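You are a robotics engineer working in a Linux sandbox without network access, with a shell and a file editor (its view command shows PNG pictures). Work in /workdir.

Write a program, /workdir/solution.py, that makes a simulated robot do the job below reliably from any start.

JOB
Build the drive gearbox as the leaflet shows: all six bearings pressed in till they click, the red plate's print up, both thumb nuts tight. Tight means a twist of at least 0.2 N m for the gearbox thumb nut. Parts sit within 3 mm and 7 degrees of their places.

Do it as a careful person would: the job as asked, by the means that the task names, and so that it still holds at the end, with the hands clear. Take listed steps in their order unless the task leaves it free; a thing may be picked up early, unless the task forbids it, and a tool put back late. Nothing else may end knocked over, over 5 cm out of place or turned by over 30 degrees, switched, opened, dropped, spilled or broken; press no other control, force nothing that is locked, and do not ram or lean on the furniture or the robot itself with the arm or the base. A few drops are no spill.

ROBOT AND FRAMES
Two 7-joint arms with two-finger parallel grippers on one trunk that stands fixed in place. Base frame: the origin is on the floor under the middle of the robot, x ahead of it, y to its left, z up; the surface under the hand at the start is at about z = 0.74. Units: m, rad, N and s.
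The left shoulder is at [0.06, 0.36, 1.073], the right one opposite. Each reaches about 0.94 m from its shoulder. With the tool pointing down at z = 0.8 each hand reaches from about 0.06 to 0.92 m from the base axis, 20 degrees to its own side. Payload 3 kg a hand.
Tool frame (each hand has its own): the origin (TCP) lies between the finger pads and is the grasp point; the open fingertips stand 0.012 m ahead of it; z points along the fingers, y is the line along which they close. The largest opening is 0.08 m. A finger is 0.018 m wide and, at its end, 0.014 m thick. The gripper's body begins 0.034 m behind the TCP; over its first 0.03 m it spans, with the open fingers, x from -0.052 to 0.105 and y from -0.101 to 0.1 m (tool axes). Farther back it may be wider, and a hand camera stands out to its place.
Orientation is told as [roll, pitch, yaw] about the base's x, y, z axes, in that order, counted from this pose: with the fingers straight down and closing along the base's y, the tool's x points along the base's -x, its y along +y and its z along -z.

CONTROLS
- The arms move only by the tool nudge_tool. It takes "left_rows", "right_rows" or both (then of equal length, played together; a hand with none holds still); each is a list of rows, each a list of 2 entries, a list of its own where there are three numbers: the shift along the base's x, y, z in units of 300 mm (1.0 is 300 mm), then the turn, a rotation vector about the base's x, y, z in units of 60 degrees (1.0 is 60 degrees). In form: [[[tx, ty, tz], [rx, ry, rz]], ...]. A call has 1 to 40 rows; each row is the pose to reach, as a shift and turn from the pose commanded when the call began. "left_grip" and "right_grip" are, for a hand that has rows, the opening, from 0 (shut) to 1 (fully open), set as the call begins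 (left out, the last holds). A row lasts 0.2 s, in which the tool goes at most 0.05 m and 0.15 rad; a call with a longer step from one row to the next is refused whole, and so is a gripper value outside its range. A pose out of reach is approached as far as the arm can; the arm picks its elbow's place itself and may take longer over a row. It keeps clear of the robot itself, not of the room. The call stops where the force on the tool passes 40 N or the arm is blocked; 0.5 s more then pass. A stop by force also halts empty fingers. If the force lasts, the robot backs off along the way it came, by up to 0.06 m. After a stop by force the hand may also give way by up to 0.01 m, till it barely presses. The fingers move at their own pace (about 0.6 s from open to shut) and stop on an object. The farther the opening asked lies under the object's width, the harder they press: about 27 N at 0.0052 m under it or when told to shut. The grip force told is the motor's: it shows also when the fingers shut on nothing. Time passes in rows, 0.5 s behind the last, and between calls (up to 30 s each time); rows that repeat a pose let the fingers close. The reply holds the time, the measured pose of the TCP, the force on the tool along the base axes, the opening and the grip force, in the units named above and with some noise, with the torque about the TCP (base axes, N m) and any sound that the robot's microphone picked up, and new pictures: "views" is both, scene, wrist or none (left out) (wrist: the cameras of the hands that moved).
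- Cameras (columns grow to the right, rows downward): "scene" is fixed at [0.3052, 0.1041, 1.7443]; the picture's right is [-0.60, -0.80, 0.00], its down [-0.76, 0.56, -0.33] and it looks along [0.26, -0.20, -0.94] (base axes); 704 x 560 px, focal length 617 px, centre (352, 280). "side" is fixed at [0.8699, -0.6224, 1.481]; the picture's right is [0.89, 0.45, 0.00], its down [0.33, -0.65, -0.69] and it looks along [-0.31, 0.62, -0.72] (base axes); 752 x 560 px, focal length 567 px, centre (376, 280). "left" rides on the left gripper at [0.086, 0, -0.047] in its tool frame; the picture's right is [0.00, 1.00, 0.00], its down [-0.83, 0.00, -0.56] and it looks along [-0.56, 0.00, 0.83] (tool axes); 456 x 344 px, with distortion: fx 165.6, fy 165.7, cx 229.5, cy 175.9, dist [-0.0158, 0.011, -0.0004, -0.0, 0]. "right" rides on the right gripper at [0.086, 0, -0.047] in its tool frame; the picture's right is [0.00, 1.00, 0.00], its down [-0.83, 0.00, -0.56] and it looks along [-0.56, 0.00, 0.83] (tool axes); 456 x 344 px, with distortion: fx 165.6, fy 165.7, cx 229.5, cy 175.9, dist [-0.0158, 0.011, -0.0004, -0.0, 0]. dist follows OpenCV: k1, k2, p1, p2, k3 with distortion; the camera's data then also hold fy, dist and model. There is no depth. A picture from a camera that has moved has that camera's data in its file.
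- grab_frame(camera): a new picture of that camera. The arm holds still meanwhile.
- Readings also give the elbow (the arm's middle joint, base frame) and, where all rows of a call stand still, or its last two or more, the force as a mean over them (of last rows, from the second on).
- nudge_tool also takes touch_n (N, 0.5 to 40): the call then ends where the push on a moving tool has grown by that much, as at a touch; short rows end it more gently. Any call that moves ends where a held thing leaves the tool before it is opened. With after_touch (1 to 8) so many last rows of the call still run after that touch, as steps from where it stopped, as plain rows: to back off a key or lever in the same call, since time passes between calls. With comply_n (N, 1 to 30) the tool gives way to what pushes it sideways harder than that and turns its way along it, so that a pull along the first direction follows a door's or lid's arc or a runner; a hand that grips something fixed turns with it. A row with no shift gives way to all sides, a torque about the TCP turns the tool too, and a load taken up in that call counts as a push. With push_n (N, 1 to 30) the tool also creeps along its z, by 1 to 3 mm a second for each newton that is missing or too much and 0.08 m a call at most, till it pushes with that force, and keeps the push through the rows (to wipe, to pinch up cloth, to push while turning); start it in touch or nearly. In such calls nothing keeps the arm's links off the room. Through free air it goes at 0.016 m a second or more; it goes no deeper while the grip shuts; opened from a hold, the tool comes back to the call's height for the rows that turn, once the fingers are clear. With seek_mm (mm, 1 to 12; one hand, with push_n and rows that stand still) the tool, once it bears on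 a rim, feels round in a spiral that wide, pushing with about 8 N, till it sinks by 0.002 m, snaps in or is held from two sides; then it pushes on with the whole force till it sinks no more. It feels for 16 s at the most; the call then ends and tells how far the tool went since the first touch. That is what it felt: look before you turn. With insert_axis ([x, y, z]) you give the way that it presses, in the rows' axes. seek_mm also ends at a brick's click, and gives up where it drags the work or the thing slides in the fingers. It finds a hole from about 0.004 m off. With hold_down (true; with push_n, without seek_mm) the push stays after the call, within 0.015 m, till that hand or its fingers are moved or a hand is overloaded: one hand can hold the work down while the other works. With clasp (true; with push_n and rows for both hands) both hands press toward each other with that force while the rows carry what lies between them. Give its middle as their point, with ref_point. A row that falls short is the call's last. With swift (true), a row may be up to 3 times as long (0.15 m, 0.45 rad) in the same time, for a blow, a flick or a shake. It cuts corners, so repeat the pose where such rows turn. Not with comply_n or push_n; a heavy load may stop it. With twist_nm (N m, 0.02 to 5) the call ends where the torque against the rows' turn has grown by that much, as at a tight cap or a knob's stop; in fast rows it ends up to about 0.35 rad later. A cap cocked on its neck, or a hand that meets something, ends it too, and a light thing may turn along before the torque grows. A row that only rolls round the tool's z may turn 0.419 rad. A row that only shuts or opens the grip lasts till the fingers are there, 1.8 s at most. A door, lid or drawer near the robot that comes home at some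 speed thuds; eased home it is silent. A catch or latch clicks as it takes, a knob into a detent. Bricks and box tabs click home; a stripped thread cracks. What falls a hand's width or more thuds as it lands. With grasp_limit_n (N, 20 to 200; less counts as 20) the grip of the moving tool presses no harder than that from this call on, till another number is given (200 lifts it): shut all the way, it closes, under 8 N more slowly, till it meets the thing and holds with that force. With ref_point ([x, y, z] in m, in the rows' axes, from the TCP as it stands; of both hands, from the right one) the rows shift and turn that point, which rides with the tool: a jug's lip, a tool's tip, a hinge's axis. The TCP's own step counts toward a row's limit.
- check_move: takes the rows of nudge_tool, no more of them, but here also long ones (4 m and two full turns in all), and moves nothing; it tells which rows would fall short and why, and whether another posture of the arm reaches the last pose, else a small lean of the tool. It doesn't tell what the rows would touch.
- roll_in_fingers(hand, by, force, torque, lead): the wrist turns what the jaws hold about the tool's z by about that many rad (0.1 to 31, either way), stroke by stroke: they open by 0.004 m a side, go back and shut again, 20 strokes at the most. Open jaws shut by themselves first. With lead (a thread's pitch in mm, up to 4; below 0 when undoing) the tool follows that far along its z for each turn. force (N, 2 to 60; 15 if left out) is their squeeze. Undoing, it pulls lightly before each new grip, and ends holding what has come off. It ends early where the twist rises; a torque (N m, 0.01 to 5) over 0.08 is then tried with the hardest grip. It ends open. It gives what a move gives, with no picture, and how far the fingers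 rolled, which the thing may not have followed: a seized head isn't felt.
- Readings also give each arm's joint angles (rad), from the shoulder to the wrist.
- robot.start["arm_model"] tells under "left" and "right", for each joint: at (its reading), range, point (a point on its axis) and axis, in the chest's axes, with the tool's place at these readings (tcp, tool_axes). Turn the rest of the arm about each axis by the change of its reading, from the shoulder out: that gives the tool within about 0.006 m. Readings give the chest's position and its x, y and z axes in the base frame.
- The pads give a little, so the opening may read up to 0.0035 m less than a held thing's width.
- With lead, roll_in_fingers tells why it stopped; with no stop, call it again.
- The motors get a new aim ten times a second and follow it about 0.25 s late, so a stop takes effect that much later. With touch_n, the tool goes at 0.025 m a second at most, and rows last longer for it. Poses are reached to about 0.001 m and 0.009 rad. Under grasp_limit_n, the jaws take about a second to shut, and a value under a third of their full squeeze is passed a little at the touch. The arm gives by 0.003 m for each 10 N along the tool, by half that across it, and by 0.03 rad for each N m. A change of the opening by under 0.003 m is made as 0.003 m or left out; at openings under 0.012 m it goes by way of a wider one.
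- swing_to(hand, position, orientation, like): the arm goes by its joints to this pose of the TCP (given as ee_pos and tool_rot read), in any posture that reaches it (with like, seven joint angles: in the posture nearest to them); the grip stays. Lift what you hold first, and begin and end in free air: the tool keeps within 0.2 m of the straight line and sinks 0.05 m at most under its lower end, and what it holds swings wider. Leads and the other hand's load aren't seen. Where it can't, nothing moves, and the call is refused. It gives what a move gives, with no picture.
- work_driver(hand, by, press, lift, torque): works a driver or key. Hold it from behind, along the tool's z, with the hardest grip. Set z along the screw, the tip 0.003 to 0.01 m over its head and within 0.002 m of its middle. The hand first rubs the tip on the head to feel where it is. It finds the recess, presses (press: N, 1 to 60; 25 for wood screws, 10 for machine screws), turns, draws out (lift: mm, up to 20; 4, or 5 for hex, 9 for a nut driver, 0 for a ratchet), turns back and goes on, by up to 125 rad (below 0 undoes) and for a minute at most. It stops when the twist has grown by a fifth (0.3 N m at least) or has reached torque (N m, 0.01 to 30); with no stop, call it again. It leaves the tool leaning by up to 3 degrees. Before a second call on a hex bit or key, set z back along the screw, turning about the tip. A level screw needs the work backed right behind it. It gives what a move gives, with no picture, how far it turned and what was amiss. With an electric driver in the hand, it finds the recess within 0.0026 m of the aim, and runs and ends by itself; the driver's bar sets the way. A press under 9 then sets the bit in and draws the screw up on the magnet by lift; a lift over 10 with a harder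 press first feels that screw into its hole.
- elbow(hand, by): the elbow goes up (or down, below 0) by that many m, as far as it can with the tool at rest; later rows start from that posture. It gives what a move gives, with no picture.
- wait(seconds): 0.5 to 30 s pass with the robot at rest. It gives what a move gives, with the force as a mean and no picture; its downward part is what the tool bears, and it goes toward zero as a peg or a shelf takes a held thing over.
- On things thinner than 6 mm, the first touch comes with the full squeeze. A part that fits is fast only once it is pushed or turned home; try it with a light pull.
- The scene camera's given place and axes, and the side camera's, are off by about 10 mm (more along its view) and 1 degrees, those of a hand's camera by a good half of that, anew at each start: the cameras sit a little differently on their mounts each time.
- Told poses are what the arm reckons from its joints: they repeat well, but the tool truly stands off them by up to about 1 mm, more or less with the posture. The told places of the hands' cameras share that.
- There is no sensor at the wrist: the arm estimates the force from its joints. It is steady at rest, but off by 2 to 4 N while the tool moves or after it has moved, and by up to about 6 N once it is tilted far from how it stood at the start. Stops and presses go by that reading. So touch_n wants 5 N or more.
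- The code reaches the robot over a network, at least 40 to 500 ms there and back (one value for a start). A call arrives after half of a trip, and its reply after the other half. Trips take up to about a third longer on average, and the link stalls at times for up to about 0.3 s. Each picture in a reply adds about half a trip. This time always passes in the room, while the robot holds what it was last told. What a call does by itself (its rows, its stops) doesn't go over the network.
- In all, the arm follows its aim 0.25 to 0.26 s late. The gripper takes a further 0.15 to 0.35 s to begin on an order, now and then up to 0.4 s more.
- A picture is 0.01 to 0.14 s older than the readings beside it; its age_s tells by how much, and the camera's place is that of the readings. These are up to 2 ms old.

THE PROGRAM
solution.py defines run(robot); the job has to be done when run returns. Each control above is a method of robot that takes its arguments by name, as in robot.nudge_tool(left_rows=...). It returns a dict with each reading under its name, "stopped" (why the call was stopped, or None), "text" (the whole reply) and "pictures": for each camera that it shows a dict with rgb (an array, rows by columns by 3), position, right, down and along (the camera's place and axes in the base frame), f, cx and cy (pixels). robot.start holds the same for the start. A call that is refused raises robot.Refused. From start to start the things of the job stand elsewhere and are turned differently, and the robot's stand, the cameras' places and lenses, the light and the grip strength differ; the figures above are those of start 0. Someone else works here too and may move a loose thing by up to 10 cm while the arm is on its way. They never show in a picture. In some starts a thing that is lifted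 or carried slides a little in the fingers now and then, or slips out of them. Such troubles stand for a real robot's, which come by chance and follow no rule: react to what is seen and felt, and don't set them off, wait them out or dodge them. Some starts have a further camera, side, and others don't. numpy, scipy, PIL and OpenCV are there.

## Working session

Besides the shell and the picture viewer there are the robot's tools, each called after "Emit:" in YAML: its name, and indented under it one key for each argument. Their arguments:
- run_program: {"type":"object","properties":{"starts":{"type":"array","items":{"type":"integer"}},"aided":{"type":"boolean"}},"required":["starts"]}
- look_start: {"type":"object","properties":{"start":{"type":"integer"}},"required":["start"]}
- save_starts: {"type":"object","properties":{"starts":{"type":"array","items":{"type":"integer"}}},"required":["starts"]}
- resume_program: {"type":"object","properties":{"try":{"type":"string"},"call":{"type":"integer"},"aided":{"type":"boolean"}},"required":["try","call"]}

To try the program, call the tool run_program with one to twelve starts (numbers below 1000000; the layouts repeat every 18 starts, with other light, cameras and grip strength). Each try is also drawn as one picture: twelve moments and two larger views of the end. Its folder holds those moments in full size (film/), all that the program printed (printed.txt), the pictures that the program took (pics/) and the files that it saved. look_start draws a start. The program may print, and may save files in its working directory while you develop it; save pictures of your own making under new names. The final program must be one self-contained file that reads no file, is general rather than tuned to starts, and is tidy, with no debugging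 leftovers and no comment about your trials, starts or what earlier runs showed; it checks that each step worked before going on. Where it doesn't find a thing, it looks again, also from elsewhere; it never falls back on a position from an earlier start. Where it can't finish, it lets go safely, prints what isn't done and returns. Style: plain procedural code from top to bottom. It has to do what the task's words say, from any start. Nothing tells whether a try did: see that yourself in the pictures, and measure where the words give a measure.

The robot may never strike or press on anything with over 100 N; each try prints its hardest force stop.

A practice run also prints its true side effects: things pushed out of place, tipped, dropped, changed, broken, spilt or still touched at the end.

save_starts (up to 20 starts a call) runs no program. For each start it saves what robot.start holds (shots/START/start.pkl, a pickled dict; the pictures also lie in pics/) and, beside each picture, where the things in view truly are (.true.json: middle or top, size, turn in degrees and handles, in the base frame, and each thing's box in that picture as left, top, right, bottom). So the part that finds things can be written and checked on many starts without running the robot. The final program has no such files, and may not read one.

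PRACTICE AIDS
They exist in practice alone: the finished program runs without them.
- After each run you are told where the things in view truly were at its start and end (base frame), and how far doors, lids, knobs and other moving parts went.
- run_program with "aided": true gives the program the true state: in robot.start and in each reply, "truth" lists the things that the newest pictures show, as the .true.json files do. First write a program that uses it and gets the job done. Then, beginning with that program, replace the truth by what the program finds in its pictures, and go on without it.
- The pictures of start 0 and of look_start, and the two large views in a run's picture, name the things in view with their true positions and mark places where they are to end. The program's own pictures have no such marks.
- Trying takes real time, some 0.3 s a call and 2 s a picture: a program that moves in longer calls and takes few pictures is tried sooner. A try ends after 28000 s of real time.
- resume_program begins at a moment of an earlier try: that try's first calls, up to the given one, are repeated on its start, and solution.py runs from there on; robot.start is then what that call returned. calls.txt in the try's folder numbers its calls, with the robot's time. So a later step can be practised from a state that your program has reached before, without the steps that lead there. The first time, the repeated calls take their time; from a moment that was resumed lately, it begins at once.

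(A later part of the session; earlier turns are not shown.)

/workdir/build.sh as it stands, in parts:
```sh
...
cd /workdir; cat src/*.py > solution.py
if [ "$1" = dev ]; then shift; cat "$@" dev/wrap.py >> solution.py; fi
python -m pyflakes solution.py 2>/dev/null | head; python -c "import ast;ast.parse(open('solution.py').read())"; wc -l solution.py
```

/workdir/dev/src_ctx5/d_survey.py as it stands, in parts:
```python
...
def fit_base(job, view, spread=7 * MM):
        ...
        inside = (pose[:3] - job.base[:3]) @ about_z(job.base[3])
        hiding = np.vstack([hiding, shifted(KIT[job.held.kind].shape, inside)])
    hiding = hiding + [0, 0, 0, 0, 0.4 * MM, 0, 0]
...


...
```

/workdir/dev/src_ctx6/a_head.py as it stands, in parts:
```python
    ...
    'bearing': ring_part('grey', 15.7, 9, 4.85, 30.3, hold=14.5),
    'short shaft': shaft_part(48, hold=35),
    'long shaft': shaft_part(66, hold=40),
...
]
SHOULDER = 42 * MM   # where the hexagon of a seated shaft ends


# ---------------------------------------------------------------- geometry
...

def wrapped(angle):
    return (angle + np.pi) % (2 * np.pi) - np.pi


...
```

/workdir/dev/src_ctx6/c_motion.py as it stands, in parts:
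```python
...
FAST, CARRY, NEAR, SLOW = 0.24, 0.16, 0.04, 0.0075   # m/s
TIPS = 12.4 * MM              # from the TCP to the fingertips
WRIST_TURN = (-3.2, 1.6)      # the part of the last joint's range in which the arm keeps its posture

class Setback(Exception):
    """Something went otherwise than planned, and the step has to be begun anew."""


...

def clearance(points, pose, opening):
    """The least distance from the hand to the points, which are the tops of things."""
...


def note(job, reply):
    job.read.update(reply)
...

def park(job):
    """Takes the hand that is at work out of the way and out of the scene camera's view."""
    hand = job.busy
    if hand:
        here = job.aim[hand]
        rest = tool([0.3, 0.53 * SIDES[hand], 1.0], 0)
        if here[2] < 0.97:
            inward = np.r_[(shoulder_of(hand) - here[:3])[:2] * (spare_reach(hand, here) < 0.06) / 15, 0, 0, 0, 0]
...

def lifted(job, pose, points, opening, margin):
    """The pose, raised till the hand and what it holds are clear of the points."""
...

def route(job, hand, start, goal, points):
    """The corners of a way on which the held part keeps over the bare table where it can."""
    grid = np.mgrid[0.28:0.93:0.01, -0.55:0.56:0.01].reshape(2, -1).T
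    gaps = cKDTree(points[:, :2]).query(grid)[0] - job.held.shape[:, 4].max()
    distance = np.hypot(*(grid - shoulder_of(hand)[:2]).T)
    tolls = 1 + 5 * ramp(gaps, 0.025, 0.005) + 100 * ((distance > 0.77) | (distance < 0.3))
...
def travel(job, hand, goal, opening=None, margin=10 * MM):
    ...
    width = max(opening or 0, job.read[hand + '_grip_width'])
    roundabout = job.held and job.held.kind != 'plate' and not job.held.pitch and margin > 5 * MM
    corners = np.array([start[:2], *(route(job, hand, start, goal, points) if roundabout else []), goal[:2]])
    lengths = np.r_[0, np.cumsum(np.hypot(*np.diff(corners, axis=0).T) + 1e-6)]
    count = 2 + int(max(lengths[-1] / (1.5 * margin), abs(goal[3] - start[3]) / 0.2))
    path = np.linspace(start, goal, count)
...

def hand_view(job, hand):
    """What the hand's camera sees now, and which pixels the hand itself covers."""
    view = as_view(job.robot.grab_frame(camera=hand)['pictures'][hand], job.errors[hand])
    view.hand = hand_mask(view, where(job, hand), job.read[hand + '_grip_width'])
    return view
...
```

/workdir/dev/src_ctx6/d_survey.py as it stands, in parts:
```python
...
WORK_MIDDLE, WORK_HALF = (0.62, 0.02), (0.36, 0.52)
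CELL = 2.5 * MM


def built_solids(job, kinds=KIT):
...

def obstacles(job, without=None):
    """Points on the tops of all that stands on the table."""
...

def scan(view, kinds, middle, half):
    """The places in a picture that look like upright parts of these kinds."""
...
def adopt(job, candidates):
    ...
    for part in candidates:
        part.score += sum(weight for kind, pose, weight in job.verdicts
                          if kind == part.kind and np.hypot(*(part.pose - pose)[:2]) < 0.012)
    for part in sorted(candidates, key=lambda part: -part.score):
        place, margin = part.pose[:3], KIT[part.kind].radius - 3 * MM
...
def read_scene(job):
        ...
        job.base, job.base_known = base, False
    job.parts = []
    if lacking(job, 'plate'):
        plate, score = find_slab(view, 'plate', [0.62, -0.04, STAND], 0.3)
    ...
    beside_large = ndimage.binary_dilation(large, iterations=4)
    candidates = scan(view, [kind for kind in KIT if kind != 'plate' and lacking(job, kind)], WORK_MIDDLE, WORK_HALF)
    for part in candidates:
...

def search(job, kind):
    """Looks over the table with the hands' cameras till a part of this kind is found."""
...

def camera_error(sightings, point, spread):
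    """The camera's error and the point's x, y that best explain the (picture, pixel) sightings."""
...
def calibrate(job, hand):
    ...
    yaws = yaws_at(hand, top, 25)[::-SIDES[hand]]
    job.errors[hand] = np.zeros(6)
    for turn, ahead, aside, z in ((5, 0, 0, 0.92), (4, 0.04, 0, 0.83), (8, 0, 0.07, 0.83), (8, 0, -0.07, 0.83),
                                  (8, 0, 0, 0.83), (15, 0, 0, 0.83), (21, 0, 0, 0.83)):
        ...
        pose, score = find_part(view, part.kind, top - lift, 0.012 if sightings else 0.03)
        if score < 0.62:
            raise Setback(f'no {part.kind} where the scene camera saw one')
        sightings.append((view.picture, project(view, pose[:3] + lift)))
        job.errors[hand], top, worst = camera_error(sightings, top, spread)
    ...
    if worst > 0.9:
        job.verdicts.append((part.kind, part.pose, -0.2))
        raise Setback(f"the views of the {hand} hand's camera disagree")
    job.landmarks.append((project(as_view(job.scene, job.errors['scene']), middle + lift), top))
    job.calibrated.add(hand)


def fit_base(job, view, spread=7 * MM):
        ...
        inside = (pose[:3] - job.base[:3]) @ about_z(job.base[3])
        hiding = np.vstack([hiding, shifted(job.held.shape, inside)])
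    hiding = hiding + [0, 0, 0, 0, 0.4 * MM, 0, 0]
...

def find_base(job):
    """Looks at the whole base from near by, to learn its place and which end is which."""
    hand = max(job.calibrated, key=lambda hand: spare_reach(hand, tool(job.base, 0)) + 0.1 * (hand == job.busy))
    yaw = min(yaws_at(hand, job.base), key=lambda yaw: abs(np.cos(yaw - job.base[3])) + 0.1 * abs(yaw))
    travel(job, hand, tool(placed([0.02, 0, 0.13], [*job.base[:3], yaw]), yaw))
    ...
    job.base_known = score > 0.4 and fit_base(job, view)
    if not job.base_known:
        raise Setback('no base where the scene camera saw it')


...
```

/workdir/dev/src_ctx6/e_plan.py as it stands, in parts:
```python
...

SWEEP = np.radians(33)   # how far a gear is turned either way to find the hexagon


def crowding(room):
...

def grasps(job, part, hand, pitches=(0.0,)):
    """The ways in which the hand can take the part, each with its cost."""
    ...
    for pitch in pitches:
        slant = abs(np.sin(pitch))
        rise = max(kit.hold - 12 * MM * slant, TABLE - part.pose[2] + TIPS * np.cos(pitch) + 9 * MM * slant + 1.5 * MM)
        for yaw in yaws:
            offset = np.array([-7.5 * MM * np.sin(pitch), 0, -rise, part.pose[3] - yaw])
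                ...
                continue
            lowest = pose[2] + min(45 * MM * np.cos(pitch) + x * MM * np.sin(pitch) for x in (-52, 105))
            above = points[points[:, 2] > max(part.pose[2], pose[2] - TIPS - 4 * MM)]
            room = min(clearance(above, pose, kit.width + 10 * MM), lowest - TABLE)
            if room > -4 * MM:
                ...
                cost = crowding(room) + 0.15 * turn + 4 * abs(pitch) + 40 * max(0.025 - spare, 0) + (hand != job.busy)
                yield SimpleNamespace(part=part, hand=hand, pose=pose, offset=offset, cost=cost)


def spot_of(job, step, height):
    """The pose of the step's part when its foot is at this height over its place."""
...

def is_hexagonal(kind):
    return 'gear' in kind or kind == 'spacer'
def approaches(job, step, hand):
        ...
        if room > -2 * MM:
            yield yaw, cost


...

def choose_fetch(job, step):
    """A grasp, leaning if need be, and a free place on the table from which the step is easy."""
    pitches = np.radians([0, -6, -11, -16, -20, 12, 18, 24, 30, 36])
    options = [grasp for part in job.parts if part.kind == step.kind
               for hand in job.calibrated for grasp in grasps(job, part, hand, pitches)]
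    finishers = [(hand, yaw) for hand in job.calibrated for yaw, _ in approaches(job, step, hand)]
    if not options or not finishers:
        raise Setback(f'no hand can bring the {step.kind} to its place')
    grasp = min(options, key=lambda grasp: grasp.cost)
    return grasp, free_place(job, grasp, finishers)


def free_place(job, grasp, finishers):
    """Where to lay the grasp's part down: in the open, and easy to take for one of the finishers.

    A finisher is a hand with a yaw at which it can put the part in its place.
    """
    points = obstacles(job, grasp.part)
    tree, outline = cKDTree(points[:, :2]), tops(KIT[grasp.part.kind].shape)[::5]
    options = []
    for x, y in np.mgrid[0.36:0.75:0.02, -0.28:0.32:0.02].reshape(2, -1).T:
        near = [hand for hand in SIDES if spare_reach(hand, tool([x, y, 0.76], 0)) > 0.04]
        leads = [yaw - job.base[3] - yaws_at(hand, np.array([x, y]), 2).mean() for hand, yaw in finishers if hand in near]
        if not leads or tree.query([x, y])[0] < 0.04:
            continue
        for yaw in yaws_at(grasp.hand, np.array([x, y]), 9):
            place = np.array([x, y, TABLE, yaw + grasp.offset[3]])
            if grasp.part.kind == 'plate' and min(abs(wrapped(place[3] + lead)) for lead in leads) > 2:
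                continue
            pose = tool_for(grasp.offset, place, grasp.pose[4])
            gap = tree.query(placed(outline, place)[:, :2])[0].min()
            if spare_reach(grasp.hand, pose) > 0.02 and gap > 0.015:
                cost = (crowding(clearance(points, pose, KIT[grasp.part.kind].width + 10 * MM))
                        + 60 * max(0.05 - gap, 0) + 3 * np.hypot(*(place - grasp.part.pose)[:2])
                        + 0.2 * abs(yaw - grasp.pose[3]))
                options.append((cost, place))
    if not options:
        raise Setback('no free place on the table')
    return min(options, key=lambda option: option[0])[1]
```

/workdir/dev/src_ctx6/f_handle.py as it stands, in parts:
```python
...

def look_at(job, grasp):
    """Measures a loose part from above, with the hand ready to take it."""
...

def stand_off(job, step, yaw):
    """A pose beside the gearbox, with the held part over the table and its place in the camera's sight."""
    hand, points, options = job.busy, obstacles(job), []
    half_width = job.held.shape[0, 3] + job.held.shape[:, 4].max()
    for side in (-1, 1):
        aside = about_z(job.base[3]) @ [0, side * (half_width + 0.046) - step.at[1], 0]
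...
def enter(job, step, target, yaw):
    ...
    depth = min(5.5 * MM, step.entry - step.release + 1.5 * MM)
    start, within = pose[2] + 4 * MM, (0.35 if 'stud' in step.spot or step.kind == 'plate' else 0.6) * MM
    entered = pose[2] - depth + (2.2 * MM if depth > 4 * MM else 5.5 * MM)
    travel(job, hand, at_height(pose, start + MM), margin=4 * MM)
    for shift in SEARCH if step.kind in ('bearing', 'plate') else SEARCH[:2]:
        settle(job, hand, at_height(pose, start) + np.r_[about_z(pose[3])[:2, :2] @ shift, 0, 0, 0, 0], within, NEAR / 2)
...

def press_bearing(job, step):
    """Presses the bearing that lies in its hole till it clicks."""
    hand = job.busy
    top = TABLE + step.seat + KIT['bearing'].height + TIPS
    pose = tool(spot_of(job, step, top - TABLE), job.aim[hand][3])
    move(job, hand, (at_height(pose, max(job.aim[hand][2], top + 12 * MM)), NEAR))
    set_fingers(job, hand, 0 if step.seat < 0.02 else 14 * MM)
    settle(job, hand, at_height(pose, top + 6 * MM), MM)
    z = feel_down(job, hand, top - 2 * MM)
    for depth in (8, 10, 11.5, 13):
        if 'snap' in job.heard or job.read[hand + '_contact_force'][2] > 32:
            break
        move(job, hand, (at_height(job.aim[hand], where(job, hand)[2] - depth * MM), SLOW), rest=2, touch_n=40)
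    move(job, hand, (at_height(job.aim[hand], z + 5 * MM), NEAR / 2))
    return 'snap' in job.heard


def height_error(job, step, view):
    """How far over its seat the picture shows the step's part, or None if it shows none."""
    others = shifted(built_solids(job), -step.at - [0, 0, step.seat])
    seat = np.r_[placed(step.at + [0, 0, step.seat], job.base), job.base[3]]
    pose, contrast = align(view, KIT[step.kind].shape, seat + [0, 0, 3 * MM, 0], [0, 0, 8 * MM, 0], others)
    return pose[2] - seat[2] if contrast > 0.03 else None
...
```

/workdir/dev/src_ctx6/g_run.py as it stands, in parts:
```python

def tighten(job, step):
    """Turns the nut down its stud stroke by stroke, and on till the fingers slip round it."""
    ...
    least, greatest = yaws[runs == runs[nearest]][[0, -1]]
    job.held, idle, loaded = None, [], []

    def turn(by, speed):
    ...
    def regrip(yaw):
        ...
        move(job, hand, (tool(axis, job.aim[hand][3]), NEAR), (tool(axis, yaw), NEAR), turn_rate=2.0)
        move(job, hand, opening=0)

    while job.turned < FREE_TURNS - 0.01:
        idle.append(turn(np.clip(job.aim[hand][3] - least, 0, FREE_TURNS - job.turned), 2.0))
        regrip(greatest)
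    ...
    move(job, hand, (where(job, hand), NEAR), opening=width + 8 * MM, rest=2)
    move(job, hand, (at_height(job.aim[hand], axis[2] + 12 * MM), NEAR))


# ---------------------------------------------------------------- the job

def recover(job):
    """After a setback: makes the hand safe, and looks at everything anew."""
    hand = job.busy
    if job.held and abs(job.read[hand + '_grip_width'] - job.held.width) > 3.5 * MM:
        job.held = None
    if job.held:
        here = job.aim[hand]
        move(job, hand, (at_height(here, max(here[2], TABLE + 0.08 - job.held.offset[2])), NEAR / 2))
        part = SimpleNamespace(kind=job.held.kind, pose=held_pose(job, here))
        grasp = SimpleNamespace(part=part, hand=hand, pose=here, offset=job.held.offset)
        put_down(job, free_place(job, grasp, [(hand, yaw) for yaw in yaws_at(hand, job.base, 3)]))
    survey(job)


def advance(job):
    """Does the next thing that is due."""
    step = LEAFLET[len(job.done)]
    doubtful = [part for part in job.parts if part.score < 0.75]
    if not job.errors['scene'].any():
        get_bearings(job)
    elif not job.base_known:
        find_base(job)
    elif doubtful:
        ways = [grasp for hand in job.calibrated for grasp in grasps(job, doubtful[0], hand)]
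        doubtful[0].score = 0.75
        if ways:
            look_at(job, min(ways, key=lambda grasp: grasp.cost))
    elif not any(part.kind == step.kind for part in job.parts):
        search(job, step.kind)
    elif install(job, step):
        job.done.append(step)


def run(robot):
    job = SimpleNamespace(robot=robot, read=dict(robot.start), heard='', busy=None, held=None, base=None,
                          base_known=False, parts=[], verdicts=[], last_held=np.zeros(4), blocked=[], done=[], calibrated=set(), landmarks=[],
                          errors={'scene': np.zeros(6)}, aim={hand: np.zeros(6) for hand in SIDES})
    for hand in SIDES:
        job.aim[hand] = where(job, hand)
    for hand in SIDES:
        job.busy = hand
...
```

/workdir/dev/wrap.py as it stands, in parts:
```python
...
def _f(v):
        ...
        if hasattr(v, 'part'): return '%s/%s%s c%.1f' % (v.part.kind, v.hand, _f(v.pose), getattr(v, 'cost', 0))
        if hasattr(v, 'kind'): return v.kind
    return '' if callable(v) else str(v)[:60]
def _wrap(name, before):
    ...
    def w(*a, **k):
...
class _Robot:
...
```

```bash
cd /workdir && cat > /tmp/e1.py <<'E'
exec(open('/workdir/dev/ed.py').read())
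# ---- head
sub(A,"    'short shaft': shaft_part(48, hold=35),","    'short shaft': shaft_part(48, hold=37),")
sub(A,"SHOULDER = 42 * MM   # where the hexagon of a seated shaft ends\n",
"SHOULDER = 42 * MM   # where the hexagon of a seated shaft ends\nONE_WAY_UP = ('bearing', 'long shaft', 'plate')\n")
sub(A,"def wrapped(angle):","def about_y(angle):\n    return Rotation.from_euler('y', angle).as_matrix()\n\n\ndef wrapped(angle):")
# ---- motion
sub(C,"""

class Setback(""","""# Boxes round the hand, in the tool's axes: least and greatest x, least and greatest |y|, front z.
# The y of the fingers counts from the pad.
FINGER = np.array([[-9, 9, 0, 14.5, 12.4], [-10, 10, 0, 17, -4], [-10, 10, 0, 21, -10], [-11, 11, 0, 27, -19]]) * MM
PALM = np.array([[-20, 20, -101, 101, -30.5], [-52, 105, -23, 23, -45], [-33, 33, -101, 101, -45],
                 [-60, 60, -60, 60, -100]]) * MM


class Setback(""")
repl(C,"def clearance(","def note(",'''def lowest_height(pitch):
    """The least height of the TCP at which the hand keeps off the table."""
    finger, palm = ((boxes[:, 4:] * np.cos(pitch) - boxes[:, :2] * np.sin(pitch)).max() for boxes in (FINGER, PALM))
    return TABLE + max(finger + 1.5 * MM, palm + 3 * MM)


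def clearance(points, pose, opening):
    """The least distance from the hand to the points, which are the tops of things."""
    near = points[np.hypot(*(points[:, :2] - pose[:2]).T) < 0.17 + 0.12 * abs(pose[4])]
    if abs(pose[4]) > 0.1:   # a leaning hand can also meet the sides of things
        near = np.vstack([near[near[:, 2] - drop > TABLE] - [0, 0, drop] for drop in np.arange(0, 0.06, 0.008)])
    x, y, z = ((near - pose[:3]) @ tool_axes(pose)).T
    boxes = np.vstack([FINGER + [0, 0, opening / 2, opening / 2, 0], PALM])[:, :, None]
    gaps = np.array([np.maximum(boxes[:, 0] - x, x - boxes[:, 1]),
                     np.maximum(boxes[:, 2] - abs(y), abs(y) - boxes[:, 3]), z - boxes[:, 4]])
    return (np.linalg.norm(np.maximum(gaps, 0), axis=0) + np.minimum(gaps.max(axis=0), 0)).min(initial=0.1)


''')
repl(C,"def lifted(","def route(",'''def held_points(job, pose):
    """Points all over the held part when the tool is at this pose."""
    return placed(job.held.body @ about_y(pose[4] - job.held.pitch).T, pose)


def lifted(job, pose, points, opening, margin):
    """The pose, raised till the hand and what it holds are clear of the points."""
    pose = at_height(pose, max(pose[2], lowest_height(pose[4]) + margin))
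    if job.held:
        body = held_points(job, pose)
        near = points[np.hypot(*(points[:, :2] - pose[:2]).T) < 0.14]
        under = cKDTree(body[:, :2]).query(near[:, :2], distance_upper_bound=1.5 * margin)[0] < 1
        pose[2] += max(near[under, 2].max(initial=TABLE + 6 * MM) + 1.2 * margin - body[:, 2].min(), 0)
    while clearance(points, pose, opening) < margin:
        pose[2] += 3 * MM
    return pose


''')
sub(C,"- job.held.shape[:, 4].max()\n","- np.hypot(*job.held.body[:, :2].T).max()\n")
sub(C,"    roundabout = job.held and job.held.kind != 'plate' and not job.held.pitch and margin > 5 * MM\n",
"    roundabout = job.held and job.held.kind != 'plate' and not start[4:].round(1).any() and margin >= 10 * MM\n")
sub(C,"abs(goal[3] - start[3]) / 0.2))","np.linalg.norm((goal - start)[3:]) / 0.2))")
sub(C,'''def hand_view(job, hand):
    """What the hand's camera sees now, and which pixels the hand itself covers."""
''','''def hand_view(job, hand):
    """What the hand's camera sees once the arm is at rest, and which pixels the hand itself covers."""
    move(job, hand)
''')
# ---- survey
repl(D,"def obstacles(","def scan(",'''def known_things(job, without=None):
    """The gearbox and the loose parts, as pairs of solids and their pose."""
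    return [(built_solids(job), at_height(job.base, TABLE))] + [(KIT[part.kind].shape, part.pose)
                                                                 for part in job.parts if part is not without]


def obstacles(job, without=None):
    """Points on the tops of all that stands on the table."""
    return np.vstack([job.clutter] + [placed(tops(solids), pose) for solids, pose in known_things(job, without)])


def lacking(job, kind):
    """How many parts of this kind are still needed and not in sight or in the hand."""
    have = job.parts + ([job.held] if job.held else [])
    return sum(s.kind == kind for s in LEAFLET[len(job.done):]) - sum(part.kind == kind for part in have)


def next_step(job, kind):
    return next((step for step in LEAFLET[len(job.done):] if step.kind == kind), LEAFLET[len(job.done)])


def spot_of(job, step, height):
    """The pose of the step's part when its foot is at this height over its place."""
    return np.r_[placed(step.at, job.base)[:2], TABLE + height, job.base[3]]


''')
repl(E_,"def spot_of(","def is_hexagonal(","")
sub(D,"CELL = 2.5 * MM\n","CELL = 2.5 * MM\nSURE = 2.0   # the score of a part that was seen from near by\n")
sub(D,'''        part.score += sum(weight for kind, pose, weight in job.verdicts
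                          if kind == part.kind and np.hypot(*(part.pose - pose)[:2]) < 0.012)
''','''        part.score -= 0.35 * sum(miss.kind == part.kind and np.hypot(*(part.pose - miss.pose)[:2]) < 0.012
                                 for miss in job.misses)
''')
sub(D,"    job.parts = []\n    if lacking","    job.parts = [part for part in job.parts if part.score == SURE]\n    if lacking")
sub(D,"if lacking(job, 'plate'):","if lacking(job, 'plate') > 0:")
sub(D,"if kind != 'plate' and lacking(job, kind)]","if kind != 'plate' and lacking(job, kind) > 0]")
repl(D,"def search(","def camera_error(","")
sub(D,"job.verdicts.append((part.kind, part.pose, -0.2))","job.misses.append(part)")
sub(D,'''        if score < 0.62:
            raise''','''        if score < 0.62:
            job.misses.append(part)
            raise''')
sub(D,"shifted(job.held.shape, inside)","shifted(KIT[job.held.kind].shape, inside)")
sub(D,'''    if not job.base_known:
        raise Setback('no base''','''    if not job.base_known:
        job.surveyed = False
        raise Setback('no base''')
sub(D,'''    park(job)
    job.scene = job.robot.grab_frame(camera='scene')['pictures']['scene']
    read_scene(job)
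''','''    park(job)
    job.scene = job.robot.grab_frame(camera='scene')['pictures']['scene']
    read_scene(job)
    job.surveyed = True
''')
sub(D,'''    job.errors[hand] = np.zeros(6)
    for turn''','''    job.errors[hand], job.surveyed = np.zeros(6), False
    for turn''')
sub(D,"    job.calibrated.add(hand)\n","    job.calibrated.append(hand)\n    job.surveyed = True\n")
sub(D,'''def find_base(job):
    """Looks at the whole base from near by, to learn its place and which end is which."""
    hand = max(job.calibrated, key=lambda hand: spare_reach(hand, tool(job.base, 0)) + 0.1 * (hand == job.busy))
''','''def nearest_hand(job, place):
    return max(job.calibrated, key=lambda hand: min(spare_reach(hand, tool(place, 0)), 0.15) + 0.1 * (hand == job.busy))


def find_base(job):
    """Looks at the whole base from near by, to learn its place and which end is which."""
    hand = nearest_hand(job, job.base)
''')
# ---- plan
sub(E_,"        rise = max(kit.hold - 12 * MM * slant, TABLE - part.pose[2] + TIPS * np.cos(pitch) + 9 * MM * slant + 1.5 * MM)\n",
"        rise = max(kit.hold - 12 * MM * slant, lowest_height(pitch) - part.pose[2])\n")
sub(E_,"""        slant = abs(np.sin(pitch))
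        rise = max(kit.hold - 12 * MM * slant,""","""        rise = max(kit.hold - 12 * MM * abs(np.sin(pitch)),""")
sub(E_,"""            lowest = pose[2] + min(45 * MM * np.cos(pitch) + x * MM * np.sin(pitch) for x in (-52, 105))
""","")
sub(E_,"room = min(clearance(above, pose, kit.width + 10 * MM), lowest - TABLE)","room = clearance(above, pose, kit.width + 10 * MM)")
sub(E_,"""                yield SimpleNamespace(part=part, hand=hand, pose=pose, offset=offset, cost=cost)""",
"""                yield SimpleNamespace(part=part, hand=hand, pose=pose, offset=offset, cost=cost + whim(job))""")
sub(E_,"def grasps(",'''def whim(job):
    """A chance cost that grows with the setbacks of this step, so that other ways get tried."""
    return 0.4 * min(job.setbacks, 8) * job.random.random()


def grasps(''')
sub(E_,"            yield yaw, cost\n","            yield yaw, cost + whim(job)\n")
repl(E_,"def choose_fetch(",None,'''def choose_fetch(job, step):
    """The best grasp of the step's part, leaning if need be."""
    pitches = np.radians([0, -6, -11, -16, -20, 12, 18, 24, 30, 36])
    options = [grasp for part in job.parts if part.kind == step.kind
               for hand in job.calibrated for grasp in grasps(job, part, hand, pitches)]
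    if not options:
        raise Setback(f'no hand can take the {step.kind}')
    return min(options, key=lambda grasp: grasp.cost)


def body_of(kind):
    """Points all over a part, about its foot."""
    kit, model = KIT[kind], part_model(KIT[kind])
    return np.vstack([tops(kit.shape), np.vstack([model.rims[:, 0], model.skin[:, 0]]) + [0, 0, kit.height / 2]])


def holds_on(kind, middle, axes):
    """Where a fallen part may be gripped: the point, its height over the foot, the part's axis, and yaws."""
    kit = KIT[kind]
    if kind == 'plate':
        across = np.arctan2(axes[1, 0], axes[0, 0]) + np.pi / 2 + np.pi * np.arange(-3, 3)
        return [(middle + axes[:, 0] * SPOTS[spot][0] / 2 * MM, 0, axes[:, 2], across) for spot in ('IN', 'OUT')]
    heights = {'short shaft': (29, 19), 'long shaft': (29, 19, 50), 'standoff': (24, 15)}.get(kind, [kit.height / 2 / MM])
    return [(middle + axis * (height * MM - kit.height / 2), height * MM, axis,
             np.arctan2(axis[1], axis[0]) + np.radians(np.arange(-540, 540, 15)))
            for axis in ([axes[:, 2]] if kind in ONE_WAY_UP else [axes[:, 2], -axes[:, 2]]) for height in heights]


def turn_upright(kind, pitch, tilt, height):
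    """The pitch at which to put down a part that is gripped at this pitch and tilt, and the cost of that."""
    upright, tall = pitch - tilt, KIT[kind].height > 0.02
    if tall and not -0.4 < upright < STEEP + 0.03:   # it is laid on its side, to be gripped better
        return upright + np.sign(tilt) * np.pi / 2, 4
    if kind == 'plate':
        return np.clip(upright, -0.4, 0.4), 30 * max(abs(upright) - 0.3, 0)
    final = np.clip(upright, -0.4, STEEP + 0.03 if tall or upright > 2 else 0.85)
    return final, 2 * abs(upright - final) + tall * 500 * max(lowest_height(final) - TABLE - height - 3 * MM, 0)


def choose_rescue(job, kind, middle, axes):
    """The best grasp of a part that lies anyhow."""
    kit, points, options = KIT[kind], obstacles(job), []
    body = middle + (body_of(kind) - [0, 0, kit.height / 2]) @ axes.T
    opening = kit.width + (11 if kind == 'plate' else 9) * MM
    for hand in job.calibrated:
        least, greatest = yaws_at(hand, middle, 2)
        for point, height, axis, yaws in holds_on(kind, middle, axes):
            for yaw in yaws[(yaws > least) & (yaws < greatest)]:
                x, askew, z = axis @ about_z(yaw)
                if abs(askew) > (0.12 if kit.height > 0.02 else 0.45):
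                    continue
                tilt = np.arctan2(x, z) - 2 * np.pi * (z < 0 < x < 0.5)
                for pitch in np.radians([0, -15, -30, 15, 30]):
                    final, cost = turn_upright(kind, pitch, tilt, height)
                    cost += 6 * abs(askew) + abs(pitch) + (hand != job.busy) + whim(job)
                    for rise, aside in [(rise, aside) for rise in (3, 7, 10.5) for aside in (0, -4.5, 4.5)]:
                        pose = tool(placed([aside * MM, 0, rise * MM], [*point, yaw]), yaw, pitch)
                        if pose[2] > lowest_height(pitch) - MM and (kind != 'plate' or not aside):
                            options.append((cost + 0.03 * rise + 0.15 * abs(aside), hand, pose, final))
    best = SimpleNamespace(cost=np.inf)
    for cost, hand, pose, final in sorted(options, key=lambda option: option[0]):
        if cost < best.cost and spare_reach(hand, pose) > 0:
            above = points[points[:, 2] > pose[2] - 0.025]
            cost += (max(4 * MM - min(clearance(above, pose, width) for width in (opening, kit.width)), 0) / (2 * MM)) ** 2
            if cost < best.cost and (kind == 'plate' or clearance(body, pose, opening + 6 * MM) > MM):
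                best = SimpleNamespace(hand=hand, pose=pose, opening=opening, final=final, cost=cost, body=body)
    if best.cost > 25:
        raise Setback(f'no hand can get at the fallen {kind}')
    return best


def free_place(job, pitch):
    """The tool's pose at which to lay the held part down: in the open, and easy to take again."""
    hand, held, here, points = job.busy, job.held, job.aim[job.busy], obstacles(job)
    tree, body = cKDTree(points[:, :2]), held_points(job, tool(np.zeros(3), 0, pitch))
    z = max(TABLE - body[:, 2].min(), lowest_height(pitch))
    axis = about_y(pitch - held.pitch) @ held.axis
    lying = KIT[held.kind].height > 0.02 and abs(axis[2]) < 0.7
    finishers = {other: [yaw for yaw, _ in approaches(job, next_step(job, held.kind), other)] for other in job.calibrated}
    options = []
    for place in np.mgrid[0.36:0.79:0.02, -0.44:0.47:0.02].reshape(2, -1).T:
        gap = tree.query(place)[0]
        if gap < 0.03:
            continue
        near = [other for other in finishers if spare_reach(other, tool([*place, 0.76], 0)) > 0.04]
        leads = np.array([yaw - job.base[3] - yaws_at(other, place, 2).mean() for other in near for yaw in finishers[other]])
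        outward = np.arctan2(*(place - shoulder_of(hand)[:2])[::-1])
        for yaw in yaws_at(hand, place, 13):
            easy = len(leads) and (held.kind != 'plate' or abs(wrapped(yaw + held.offset[3] + leads)).min() < 2)
            cost = 3 * np.hypot(*(place - here[:2])) + 0.2 * abs(yaw - here[3]) + 8 * (not easy) + 60 * max(0.06 - gap, 0)
            if pitch < 0.7 or abs(yaw - outward) < 0.9:
                options.append((cost + whim(job), tool([*place, z], yaw, pitch)))
    least, best = np.inf, None
    for cost, pose in sorted(options, key=lambda option: option[0]):
        if cost >= least or min(spare_reach(hand, pose), spare_reach(hand, tool(pose + [0, 0, 0.06, 0, 0, 0], 0))) < 0.02:
            continue
        gap = tree.query(placed(body[::5], pose)[:, :2])[0].min()
        cost += 100 * max(0.04 - gap, 0) + 20 * (gap < 0.012)
        poses = [pose]
        if lying:   # it is to be gripped next with the hand leaning over its top
            yaws = yaws_at(hand, pose, 2)
            turn = wrapped(pose[3] + np.pi * (axis[0] > 0) - yaws.mean())
            poses.append(tool([*pose[:2], lowest_height(-0.52)], yaws.mean() + turn, -0.52))
            cost += 5 * (abs(turn) > 2 or spare_reach(hand, poses[1]) < 0.02)
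        if cost < least:
            cost += sum(crowding(clearance(points[points[:, 2] > TABLE], pose, held.width + 10 * MM)) for pose in poses)
        if cost < least:
            least, best = cost, poses[0]
    if least > 25:
        raise Setback('no free place on the table')
    return best
''')
sub(E_,"SWEEP = np.radians(33)   # how far a gear is turned either way to find the hexagon\n",
"SWEEP = np.radians(33)   # how far a gear is turned either way to find the hexagon\nSTEEP = np.radians(60)   # the greatest pitch at which the hand still gets near the table\n")
E
python /tmp/e1.py
```

```text
(no output)
```

```bash
cd /workdir && cat > /tmp/e2.py <<'E'
exec(open('/workdir/dev/ed.py').read())
sub(E_,"        return upright + np.sign(tilt) * np.pi / 2, 4\n",
"        final = upright + np.sign(tilt) * np.pi / 2\n        return final, 4 + 50 * abs(final - np.clip(final, -0.4, STEEP))\n")
sub(C,"+ 1.2 * margin - body[:, 2].min(), 0)","+ HEADROOM - body[:, 2].min(), 0)")
sub(C,"TIPS = 12.4 * MM ","HEADROOM = 12 * MM            # under a part that is carried\nTIPS = 12.4 * MM ")
sub(C,'''def park(job):''','''def rise(job, z=0.84):
    move(job, job.busy, (at_height(job.aim[job.busy], max(job.aim[job.busy][2], z)), CARRY / 2))


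def park(job):''')
repl(F,"def look_at(","def stand_off(",'''def forget(job, part):
    """Takes a part off the list, and keeps in mind where to look for it."""
    job.parts = [other for other in job.parts if other is not part]
    if part.score > 0.75:
        job.lost[part.kind] = part.pose


def look_at(job, grasp):
    """Measures a loose part from above; returns whether the grasp still fits it."""
    part, hand = grasp.part, grasp.hand
    kit = KIT[part.kind]
    travel(job, hand, at_height(grasp.pose, max(0.83, part.pose[2] + kit.height + 0.047)), kit.width + 10 * MM)
    view = hand_view(job, hand)
    if part.kind == 'plate':
        pose, score = find_slab(view, 'plate', part.pose, 0.02)
        pose, contrast = align(view, kit.shape, pose, [6 * MM, 6 * MM, 8 * MM, 0.01])
        pose[3] = part.pose[3] + wrapped(pose[3] - part.pose[3])
        score, kind = min(score + 0.1, 6 * contrast), 'plate'
    else:
        guesses = {part.kind: part.pose}
        if 'shaft' in part.kind and part.score < SURE:   # from afar the two kinds look alike
            guesses = {'short shaft': at_height(part.pose, TABLE), 'long shaft': at_height(part.pose, RACK)}
        pose, score, kind = max((find_part(view, kind, guess, 0.012) + (kind,) for kind, guess in guesses.items()),
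                                key=lambda found: found[1])
    if score < (0.68 if 'shaft' in kind and part.score < SURE else 0.62):
        forget(job, part)
        job.misses.append(part)
        raise Setback(f'no {part.kind} where it was seen')
    fits = kind == part.kind and np.hypot(*(pose - part.pose)[:2]) < 6 * MM and abs(pose[3] - part.pose[3]) < 0.1
    part.kind, part.pose, part.score = kind, pose, SURE
    return fits


def grip_at(job, hand, pose, kind, least):
    """Sinks the open fingers to the pose, and shuts them on a part at least that wide."""
    settle(job, hand, at_height(pose, pose[2] + 3 * MM), MM, NEAR / 2)
    move(job, hand, (at_height(job.aim[hand], job.aim[hand][2] + pose[2] - where(job, hand)[2]), SLOW))
    width = set_fingers(job, hand, 0)
    if not least < width < KIT[kind].width + 4 * MM:
        set_fingers(job, hand, max(width, KIT[kind].width) + 9 * MM)
        raise Setback(f'the {kind} is not between the fingers')
    return width


def take(job, grasp):
    """Grips the part, which has just been looked at."""
    part, hand = grasp.part, grasp.hand
    kit = KIT[part.kind]
    pose = tool_for(grasp.offset, part.pose, grasp.pose[4])
    forget(job, part)
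    move(job, hand, (at_height(pose, job.aim[hand][2] - 5 * MM), CARRY),
         (at_height(pose, part.pose[2] + kit.height + TIPS + 8 * MM), CARRY / 2))
    width = grip_at(job, hand, pose, part.kind, kit.width - 3 * MM)
    here = where(job, hand)
    offset = np.r_[(part.pose[:3] - here[:3]) @ about_z(here[3]), part.pose[3] - here[3]]
    offset[1] = grasp.offset[1]
    if part.kind == 'plate':   # the web between its holes centres the plate between the fingers
        offset[[0, 3]] = grasp.offset[[0, 3]]
    job.held = SimpleNamespace(kind=part.kind, offset=offset, body=placed(body_of(part.kind), offset),
                               axis=np.array([0, 0, 1]), pitch=pose[4], width=width)


def check_grip(job):
    if abs(job.read[job.busy + '_grip_width'] - job.held.width) > 3 * MM:
        raise Setback(f'the {job.held.kind} slipped in the fingers')


def part_with(job):
    """Notes that the part that was held is now on its own, somewhere near the hand."""
    job.lost[job.held.kind] = job.aim[job.busy]
    job.held = None


def let_go(job):
    """Opens the fingers a little, and rises clear."""
    hand, here = job.busy, where(job, job.busy)
    top = held_points(job, here)[:, 2].max()
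    move(job, hand, (at_height(job.aim[hand], here[2]), NEAR), opening=KIT[job.held.kind].width + 9 * MM, rest=3)
    part_with(job)
    move(job, hand, (at_height(job.aim[hand], max(top + TIPS, here[2]) + 6 * MM), NEAR))


def put_down(job, pitch):
    """Lays the held part down on a free place of the table, with the hand at this pitch; returns its pose."""
    hand, points = job.busy, obstacles(job)
    move(job, hand, (lifted(job, job.aim[hand], points, job.held.width, 6 * MM), NEAR))
    pose = free_place(job, pitch)
    over = at_height(pose, pose[2] + 0.022)
    if abs(pitch - job.aim[hand][4]) > 0.1:
        travel(job, hand, lifted(job, tool(over, over[3]), points, job.held.width, 10 * MM))
    travel(job, hand, over, margin=10 * MM if abs(pitch) < 0.7 else 5 * MM)
    feel_down(job, hand, max(pose[2] - 2 * MM, lowest_height(pitch) - MM))
    place = at_height(held_pose(job, where(job, hand)), TABLE)
    let_go(job)
    return place


def fetch(job, step):
    """Brings a part that can't go straight to its place to where it can."""
    grasp = choose_fetch(job, step)
    if look_at(job, grasp):
        take(job, grasp)
        place = put_down(job, job.held.pitch)
        job.parts.append(SimpleNamespace(kind=step.kind, pose=place, score=SURE))


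''')
sub(F,"    half_width = job.held.shape[0, 3] + job.held.shape[:, 4].max()\n","    half_width = KIT[step.kind].shape[:, 3:5].sum(axis=1).max()\n")
sub(F,'''    hand = job.busy
    move(job, hand)
    check_grip(job)
    view = hand_view(job, hand)
''','''    hand, held = job.busy, job.held
    view = hand_view(job, hand)
    check_grip(job)
    if 'shaft' not in held.kind and held.kind != 'plate':   # it may have slid down in the fingers
        pose = held_pose(job, where(job, hand))
        seen, contrast = align(view, KIT[held.kind].shape, pose - [0, 0, 2 * MM, 0], [0, 0, 5 * MM, 0])
        if contrast > 0.08 and seen[2] < pose[2] - 1.5 * MM:
            held.offset[2] += seen[2] - pose[2]
            held.body[:, 2] += seen[2] - pose[2]
''')
sub(F,"    start, within = pose[2] + 4 * MM, (0.35 if","    within = (0.35 if")
sub(F,"    travel(job, hand, at_height(pose, start + MM), margin=4 * MM)\n",
"""    travel(job, hand, at_height(pose, pose[2] + HEADROOM), margin=4 * MM)
    start = feel_down(job, hand, pose[2] + 4 * MM)
    start += 2 * MM * (start > pose[2] + 5.5 * MM)
""")
repl(F,"def press_bearing(","def tighten(",'''def press_bearing(job, step):
    """Presses the bearing that lies in its hole till it clicks."""
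    hand = job.busy
    top = TABLE + step.seat + KIT['bearing'].height + TIPS
    pose = tool(spot_of(job, step, top - TABLE), job.aim[hand][3])
    move(job, hand, (at_height(pose, max(job.aim[hand][2], top + 12 * MM)), NEAR))
    set_fingers(job, hand, 0 if step.seat < 0.02 else 14 * MM)
    settle(job, hand, at_height(pose, top + 9 * MM), MM)
    z = feel_down(job, hand, top - 2 * MM)
    for depth in (10, 12.5, 15, 17, 19):
        if 'snap' in job.heard or z > top + 4 * MM or job.read[hand + '_contact_force'][2] > 35:
            break
        move(job, hand, (at_height(job.aim[hand], where(job, hand)[2] - depth * MM), SLOW), rest=2, touch_n=40)
    move(job, hand, (at_height(job.aim[hand], z + 5 * MM), NEAR / 2))
    if 'snap' not in job.heard:
        job.unheard += z < top + 2 * MM
        if job.unheard < 3:
            raise Setback(f'the bearing at {step.spot} did not click')
        print(f'Not sure: the bearing at {step.spot} is down, but no click was heard.')


''')
sub(F,"    job.held, idle, loaded = None, [], []\n","    idle, loaded = [], []\n")
sub(F,"        move(job, hand, opening=0)\n\n    while","        move(job, hand, opening=0)\n\n    while")
sub(F,'''    while job.turned < FREE_TURNS - 0.01:
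''','''    while job.turned < FREE_TURNS - 0.01 or not idle:
''')
sub(F,"np.clip(job.aim[hand][3] - least, 0, FREE_TURNS - job.turned)","np.clip(job.aim[hand][3] - least, 0, max(FREE_TURNS - job.turned, 0))")
sub(F,'''    move(job, hand, (at_height(job.aim[hand], axis[2] + 12 * MM), NEAR))
''','''    move(job, hand, (at_height(job.aim[hand], axis[2] + 12 * MM), NEAR))


def is_seated(job, step):
    """Looks whether the part that was let go over its seat has sunk down to it."""
    rise(job, TABLE + step.entry + 0.047)
    view = hand_view(job, job.busy)
    others = shifted(built_solids(job), -step.at - [0, 0, step.seat])
    seat = spot_of(job, step, step.seat)
    pose, contrast = align(view, KIT[step.kind].shape, seat + [0, 0, 3 * MM, 0], [0, 0, 8 * MM, 0], others)
    return contrast > 0.03 and abs(pose[2] - seat[2]) < (2 if step.kind == 'plate' else 4.5) * MM


def finish(job, step):
    """Makes fast the part that sits in its place, and counts the step as done."""
    if step.kind == 'bearing':
        press_bearing(job, step)
    if step.kind == 'nut':
        tighten(job, step)
    job.done.append(step)
    job.lost.pop(step.kind, None)
    job.setbacks = job.unheard = 0
    rise(job)


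def install(job, step):
    """Takes a part for this step of the leaflet and puts it in its place."""
    choice = choose(job, step)
    if not choice:
        return fetch(job, step)
    grasp, yaw = choice
    if not look_at(job, grasp):
        return
    take(job, grasp)
    job.heard, job.turned = '', 0.0
    for _ in range(2):
        travel(job, grasp.hand, stand_off(job, step, yaw))
        if enter(job, step, aim_at(job, step), yaw):
            break
    else:
        raise Setback(f'the {step.kind} does not go on at {step.spot}')
    if not slide_home(job, step):
        raise Setback(f'the {step.kind} does not slide home at {step.spot}')
    if step.kind == 'nut':
        part_with(job)
    else:
        let_go(job)
    if step.release > step.seat + 10 * MM and not is_seated(job, step):
        raise Setback(f'the {step.kind} is not seen on its seat')
    finish(job, step)
''')
open('/workdir/src/f_strays.py','w').write('''

# ---------------------------------------------------------------- parts that have gone astray

def look_round(job, middle, z):
    """Pictures of a place from four sides."""
    hand = nearest_hand(job, [*middle[:2], z])
    pose, home = tool([*middle[:2], z], 0), np.array([0.55, 0.25 * SIDES[hand]])
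    while spare_reach(hand, pose) < 0.02:
        pose[:2] += 0.03 * (home - pose[:2])
    yaws, views = yaws_at(hand, pose, 9)[1::2], []
    for yaw in yaws[::1 if job.aim[hand][3] < yaws.mean() else -1]:
        travel(job, hand, lifted(job, tool(pose, yaw), obstacles(job), 0, 10 * MM), opening=0)
        views.append(hand_view(job, hand))
        if np.hypot(*(pose[:2] - job.base[:2])) < 0.1:
            fit_base(job, views[-1], 4 * MM)
    return views


def look_for(job, kind, middle, least):
    """The lie of a part of this kind near a place, if it scores at least that much; else None."""
    step, z = next_step(job, kind), 0.865
    for half in (0.12, 0.012):
        views = look_round(job, middle, z)
        middle, axes, score = find_lie(views, kind, known_things(job), middle, half, spot_of(job, step, step.seat))
        if score < least:
            return None
        z = max(middle[2] + 0.075, middle[2] + KIT[kind].height / 2 + 0.04) + 0.03 * (kind == 'plate')
    return middle, axes


def resume(job, step, foot):
    """Finishes a step whose part was found in its place."""
    if step.kind in ('bearing', 'nut'):
        ways = [(cost, hand, yaw) for hand in job.calibrated for yaw, cost in approaches(job, step, hand)]
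        if not ways:
            raise Setback(f'no hand can get at the {step.kind} at {step.spot}')
        _, hand, yaw = min(ways)
        kit, place = KIT[step.kind], spot_of(job, step, 0)
        travel(job, hand, tool([*place[:2], 0.84], yaw), kit.width + 9 * MM)
        job.lost[step.kind] = place
        move(job, hand, (tool([*place[:2], foot + kit.height + TIPS + 10 * MM], yaw), NEAR))
        if step.kind == 'nut':
            grip_at(job, hand, tool([*place[:2], foot + kit.hold], yaw), 'nut', kit.width - 3 * MM)
    finish(job, step)


def rescue(job, kind, middle, axes):
    """Picks up a part that lies anyhow, and puts it on the table: upright, or so that it can be set upright next."""
    grasp = choose_rescue(job, kind, middle, axes)
    hand, pose = grasp.hand, grasp.pose
    clear = max(grasp.body[:, 2].max() + 0.03, pose[2] + 0.02)
    travel(job, hand, at_height(pose, max(clear, 0.85)), grasp.opening)
    move(job, hand, (at_height(pose, clear - 8 * MM), NEAR * 2))
    width = grip_at(job, hand, pose, kind, 0.55 * KIT[kind].width)
    here = where(job, hand)
    offset = np.r_[np.zeros(3), np.arctan2(axes[1, 0], axes[0, 0]) - here[3]]
    job.held = SimpleNamespace(kind=kind, offset=offset, body=(grasp.body - here[:3]) @ about_z(here[3]),
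                               axis=grasp.axis @ about_z(here[3]), pitch=pose[4], width=width)
    put_down(job, grasp.final)
    rise(job, 0.86)


def retrieve(job, kind, middle, axes):
    """Does with a part that was found what its lie calls for."""
    kit, step = KIT[kind], LEAFLET[len(job.done)]
    job.lost[kind] = middle
    body = middle + (body_of(kind) - [0, 0, kit.height / 2]) @ axes.T
    itself = (cKDTree(body[:, :2]).query(job.clutter[:, :2])[0] < 0.012) & (job.clutter[:, 2] < TABLE + 0.015)
    job.clutter = job.clutter[~itself]
    up = axes[2, 2] if kind in ONE_WAY_UP else abs(axes[2, 2])
    upright = up > np.cos(np.radians(4 if kind == 'plate' else 10))
    pose = np.r_[middle - [0, 0, kit.height / 2], np.arctan2(axes[1, 0], axes[0, 0]) * (kind == 'plate')]
    seat = spot_of(job, step, step.release if kind == 'nut' else step.seat)
    ground = min([TABLE, {'long shaft': RACK, 'plate': STAND}.get(kind, TABLE)], key=lambda z: abs(z - pose[2]))
    if upright and kind == step.kind and np.hypot(*(pose - seat)[:2]) < 3.5 * MM and pose[2] < seat[2] + 4 * MM:
        resume(job, step, pose[2])
    elif upright and pose[2] < ground + 3.5 * MM and not covers(KIT['base'].shape, job.base, middle, 0):
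        job.parts.append(SimpleNamespace(kind=kind, pose=at_height(pose, ground), score=SURE))
    else:
        rescue(job, kind, middle, axes)


def search(job, kind):
    """Looks for a part that is lacking: where it was last, then in the scene picture, then all over the table."""
    last = job.lost.pop(kind, None)
    lie = last is not None and look_for(job, kind, last, 0.56)
    if not lie:
        survey(job)
    places = list(np.mgrid[0.42:0.85:0.19, -0.38:0.5:0.2].reshape(2, -1).T)
    places.sort(key=lambda place: np.hypot(*(place - (job.base if last is None else last)[:2])))
    while not lie and lacking(job, kind) > 0:
        if not places:
            job.setbacks += 10
            raise Setback(f'no {kind} is to be seen')
        lie = look_for(job, kind, places.pop(0), 0.64)
    if lie:
        retrieve(job, kind, *lie)
''')
sub(E_,"options.append((cost + 0.03 * rise + 0.15 * abs(aside), hand, pose, final))","options.append((cost + 0.03 * rise + 0.15 * abs(aside), hand, pose, final, axis))")
sub(E_,"for cost, hand, pose, final in sorted","for cost, hand, pose, final, axis in sorted")
sub(E_,"final=final, cost=cost, body=body)","final=final, cost=cost, body=body, axis=axis)")
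repl(G,"def recover(",None,'''def recover(job):
    """After a setback: lays down what the hand still holds, and takes the hand up."""
    if job.held and job.read[job.busy + '_grip_width'] < 3 * MM:
        part_with(job)
    if job.held:
        put_down(job, np.clip(job.held.pitch, -0.4, 0.65))
    if job.busy:
        rise(job, 0.86)


def advance(job):
    """Does the next thing that is due."""
    missing = [step.kind for step in LEAFLET if lacking(job, step.kind) > 0]
    doubtful = [part for part in job.parts if part.score < 0.75]
    if not job.surveyed:
        survey(job)
    elif not job.errors['scene'].any():
        get_bearings(job)
    elif not job.base_known:
        find_base(job)
    elif job.lost.keys() & missing:
        search(job, next(kind for kind in missing if kind in job.lost))
    elif doubtful:
        ways = [grasp for hand in job.calibrated for grasp in grasps(job, doubtful[0], hand)]
        doubtful[0].score = 0.75
        if ways:
            look_at(job, min(ways, key=lambda grasp: grasp.cost))
    elif missing:
        search(job, missing[0])
    else:
        install(job, LEAFLET[len(job.done)])


def run(robot):
    job = SimpleNamespace(
        robot=robot, read=dict(robot.start), heard='', aim={hand: np.zeros(6) for hand in SIDES}, busy=None, held=None,
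        errors={'scene': np.zeros(6)}, calibrated=[], landmarks=[], surveyed=False, base=None, base_known=False,
        parts=[], misses=[], lost={}, done=[], turned=0.0, unheard=0, setbacks=0, random=np.random.default_rng(0))
    for hand in SIDES:
        job.aim[hand] = where(job, hand)
    for hand in SIDES:
        job.busy = hand
        park(job)
    tries, upset = [0] * len(LEAFLET), False
    while len(job.done) < len(LEAFLET) and tries[len(job.done)] < 50 and job.setbacks < 25:
        tries[len(job.done)] += 1
        try:
            if upset:
                recover(job)
            upset = False
            advance(job)
        except (Setback, robot.Refused) as setback:
            print(f'Step {len(job.done) + 1}: {setback}.')
            upset, job.setbacks = True, job.setbacks + 1
    for _ in range(3):
        try:
            recover(job)
            park(job)
        except (Setback, robot.Refused) as setback:
            print(f'While clearing the hands: {setback}.')
    for step in LEAFLET[len(job.done):]:
        print(f'Not done: {step.kind} at {step.spot}.')
''')
# ---- dev wrapper
W='dev/wrap.py'
sub(W,"let_go'.split()","let_go look_for retrieve rescue resume finish'.split()")
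sub(W,"'find_part find_slab align height_error choose choose_fetch'","'find_part find_slab align is_seated choose choose_fetch choose_rescue free_place find_lie'")
sub(W,"if name == 'install' and r: _log('TRUTH', _truth(j, a[1]))","if name == 'finish': _log('DONE', len(j.done), _f(a[1]), _truth(j, a[1]))\n        if name == 'find_lie': _log('LIE', a[1], r[0] * 1e3, 'tilt %.0f head %.0f score %.2f' % (np.degrees(np.arccos(np.clip(r[1][2, 2], -1, 1))), np.degrees(np.arctan2(r[1][1, 2], r[1][0, 2])), r[2]), [(t['centre'], t['tilt'], t['yaw']) for t in _D.truth or [] if t['name'].split()[-1] == a[1].split()[-1] and np.linalg.norm(t['centre'] - r[0]) < 0.03]); _LOG[-1]['lie'] = (a[1], r)")
sub(W,"        if hasattr(v, 'kind'): return v.kind\n","        if hasattr(v, 'final'): return '%s%s final %.2f c%.1f' % (v.hand, _f(v.pose), v.final, v.cost)\n        if hasattr(v, 'kind'): return v.kind\n        if hasattr(v, 'view'): return ''\n")
sub(W,"        if not before: _log('=', name,","        if name == 'find_lie': pass\n        elif not before: _log('=', name,")
sub(W,"np.array(r[h + '_joint angles'])[[2, 4, 6]]","np.array(r[h + '_joint angles'])[[2, 4, 5, 6]]")
E
python /tmp/e2.py; ./build.sh dev; grep -n "verdicts\|blocked\|last_held\|held.shape" src/*.py
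```

```text
!! REPL FAILED /workdir/src/f_handle.py 1 def press_bearing(
!! SUB FAILED /workdir/src/f_handle.py 0     job.held, idle, loaded = None, [], []

!! SUB FAILED /workdir/src/f_handle.py 0         move(job, hand, opening=0)

    while
!! SUB FAILED /workdir/src/f_handle.py 0     while job.turned < FREE_TURNS - 0.01:

!! SUB FAILED /workdir/src/f_handle.py 0 np.clip(job.aim[hand][3] - least, 0, FREE_TURNS - job.turned)
!! SUB FAILED /workdir/src/f_handle.py 0     move(job, hand, (at_height(job.aim[hand], axis[2] + 12 * MM), NEAR))

1811 solution.py
```

```bash
cd /workdir && python - <<'E'
s=open('/workdir/src/g_run.py').read()
i=s.index('\n\n# ---------------------------------------------------------------- the job')
print(repr(s[:60]))
open('/workdir/src/f_handle.py','a').write(s[:i]); open('/workdir/src/g_run.py','w').write(s[i:])
e=open('/tmp/e2.py').read()
a=e.index('repl(F,"def press_bearing("'); b=e.index("open('/workdir/src/f_strays.py'")
exec(open('/workdir/dev/ed.py').read()+e[a:b])
E
./build.sh dev; grep -n "^def " src/f_handle.py src/g_run.py | cut -d: -f3 | tr '\n' ' '; sed -n '/^def tighten/,/^def is_seated/p' src/f_handle.py | head -12; python -m pyflakes solution.py | head -3
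```

```text
'\n\ndef tighten(job, step):\n    """Turns the nut down its stud'
1819 solution.py
def forget(job, part) def look_at(job, grasp) def grip_at(job, hand, pose, kind, least) def take(job, grasp) def check_grip(job) def part_with(job) def let_go(job) def put_down(job, pitch) def fetch(job, step) def stand_off(job, step, yaw) def aim_at(job, step) def enter(job, step, target, yaw) def slide_home(job, step) def press_bearing(job, step) def tighten(job, step) def is_seated(job, step) def finish(job, step) def install(job, step) def recover(job) def advance(job) def run(robot) def tighten(job, step):
    """Turns the nut down its stud stroke by stroke, and on till the fingers slip round it."""
    hand, width = job.busy, KIT['nut'].width
    axis, points = at_height(job.aim[hand], TABLE + step.seat + 19 * MM), obstacles(job)
    yaws = yaws_at(hand, axis, 49)
    nearest = abs(yaws - axis[3]).argmin()
    runs, _ = ndimage.label([k == nearest or clearance(points, tool(axis, yaw), width + 8 * MM) > MM
                             for k, yaw in enumerate(yaws)])
    least, greatest = yaws[runs == runs[nearest]][[0, -1]]
    idle, loaded = [], []
    def turn(by, speed):
python3.13: No module named pyflakes
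```

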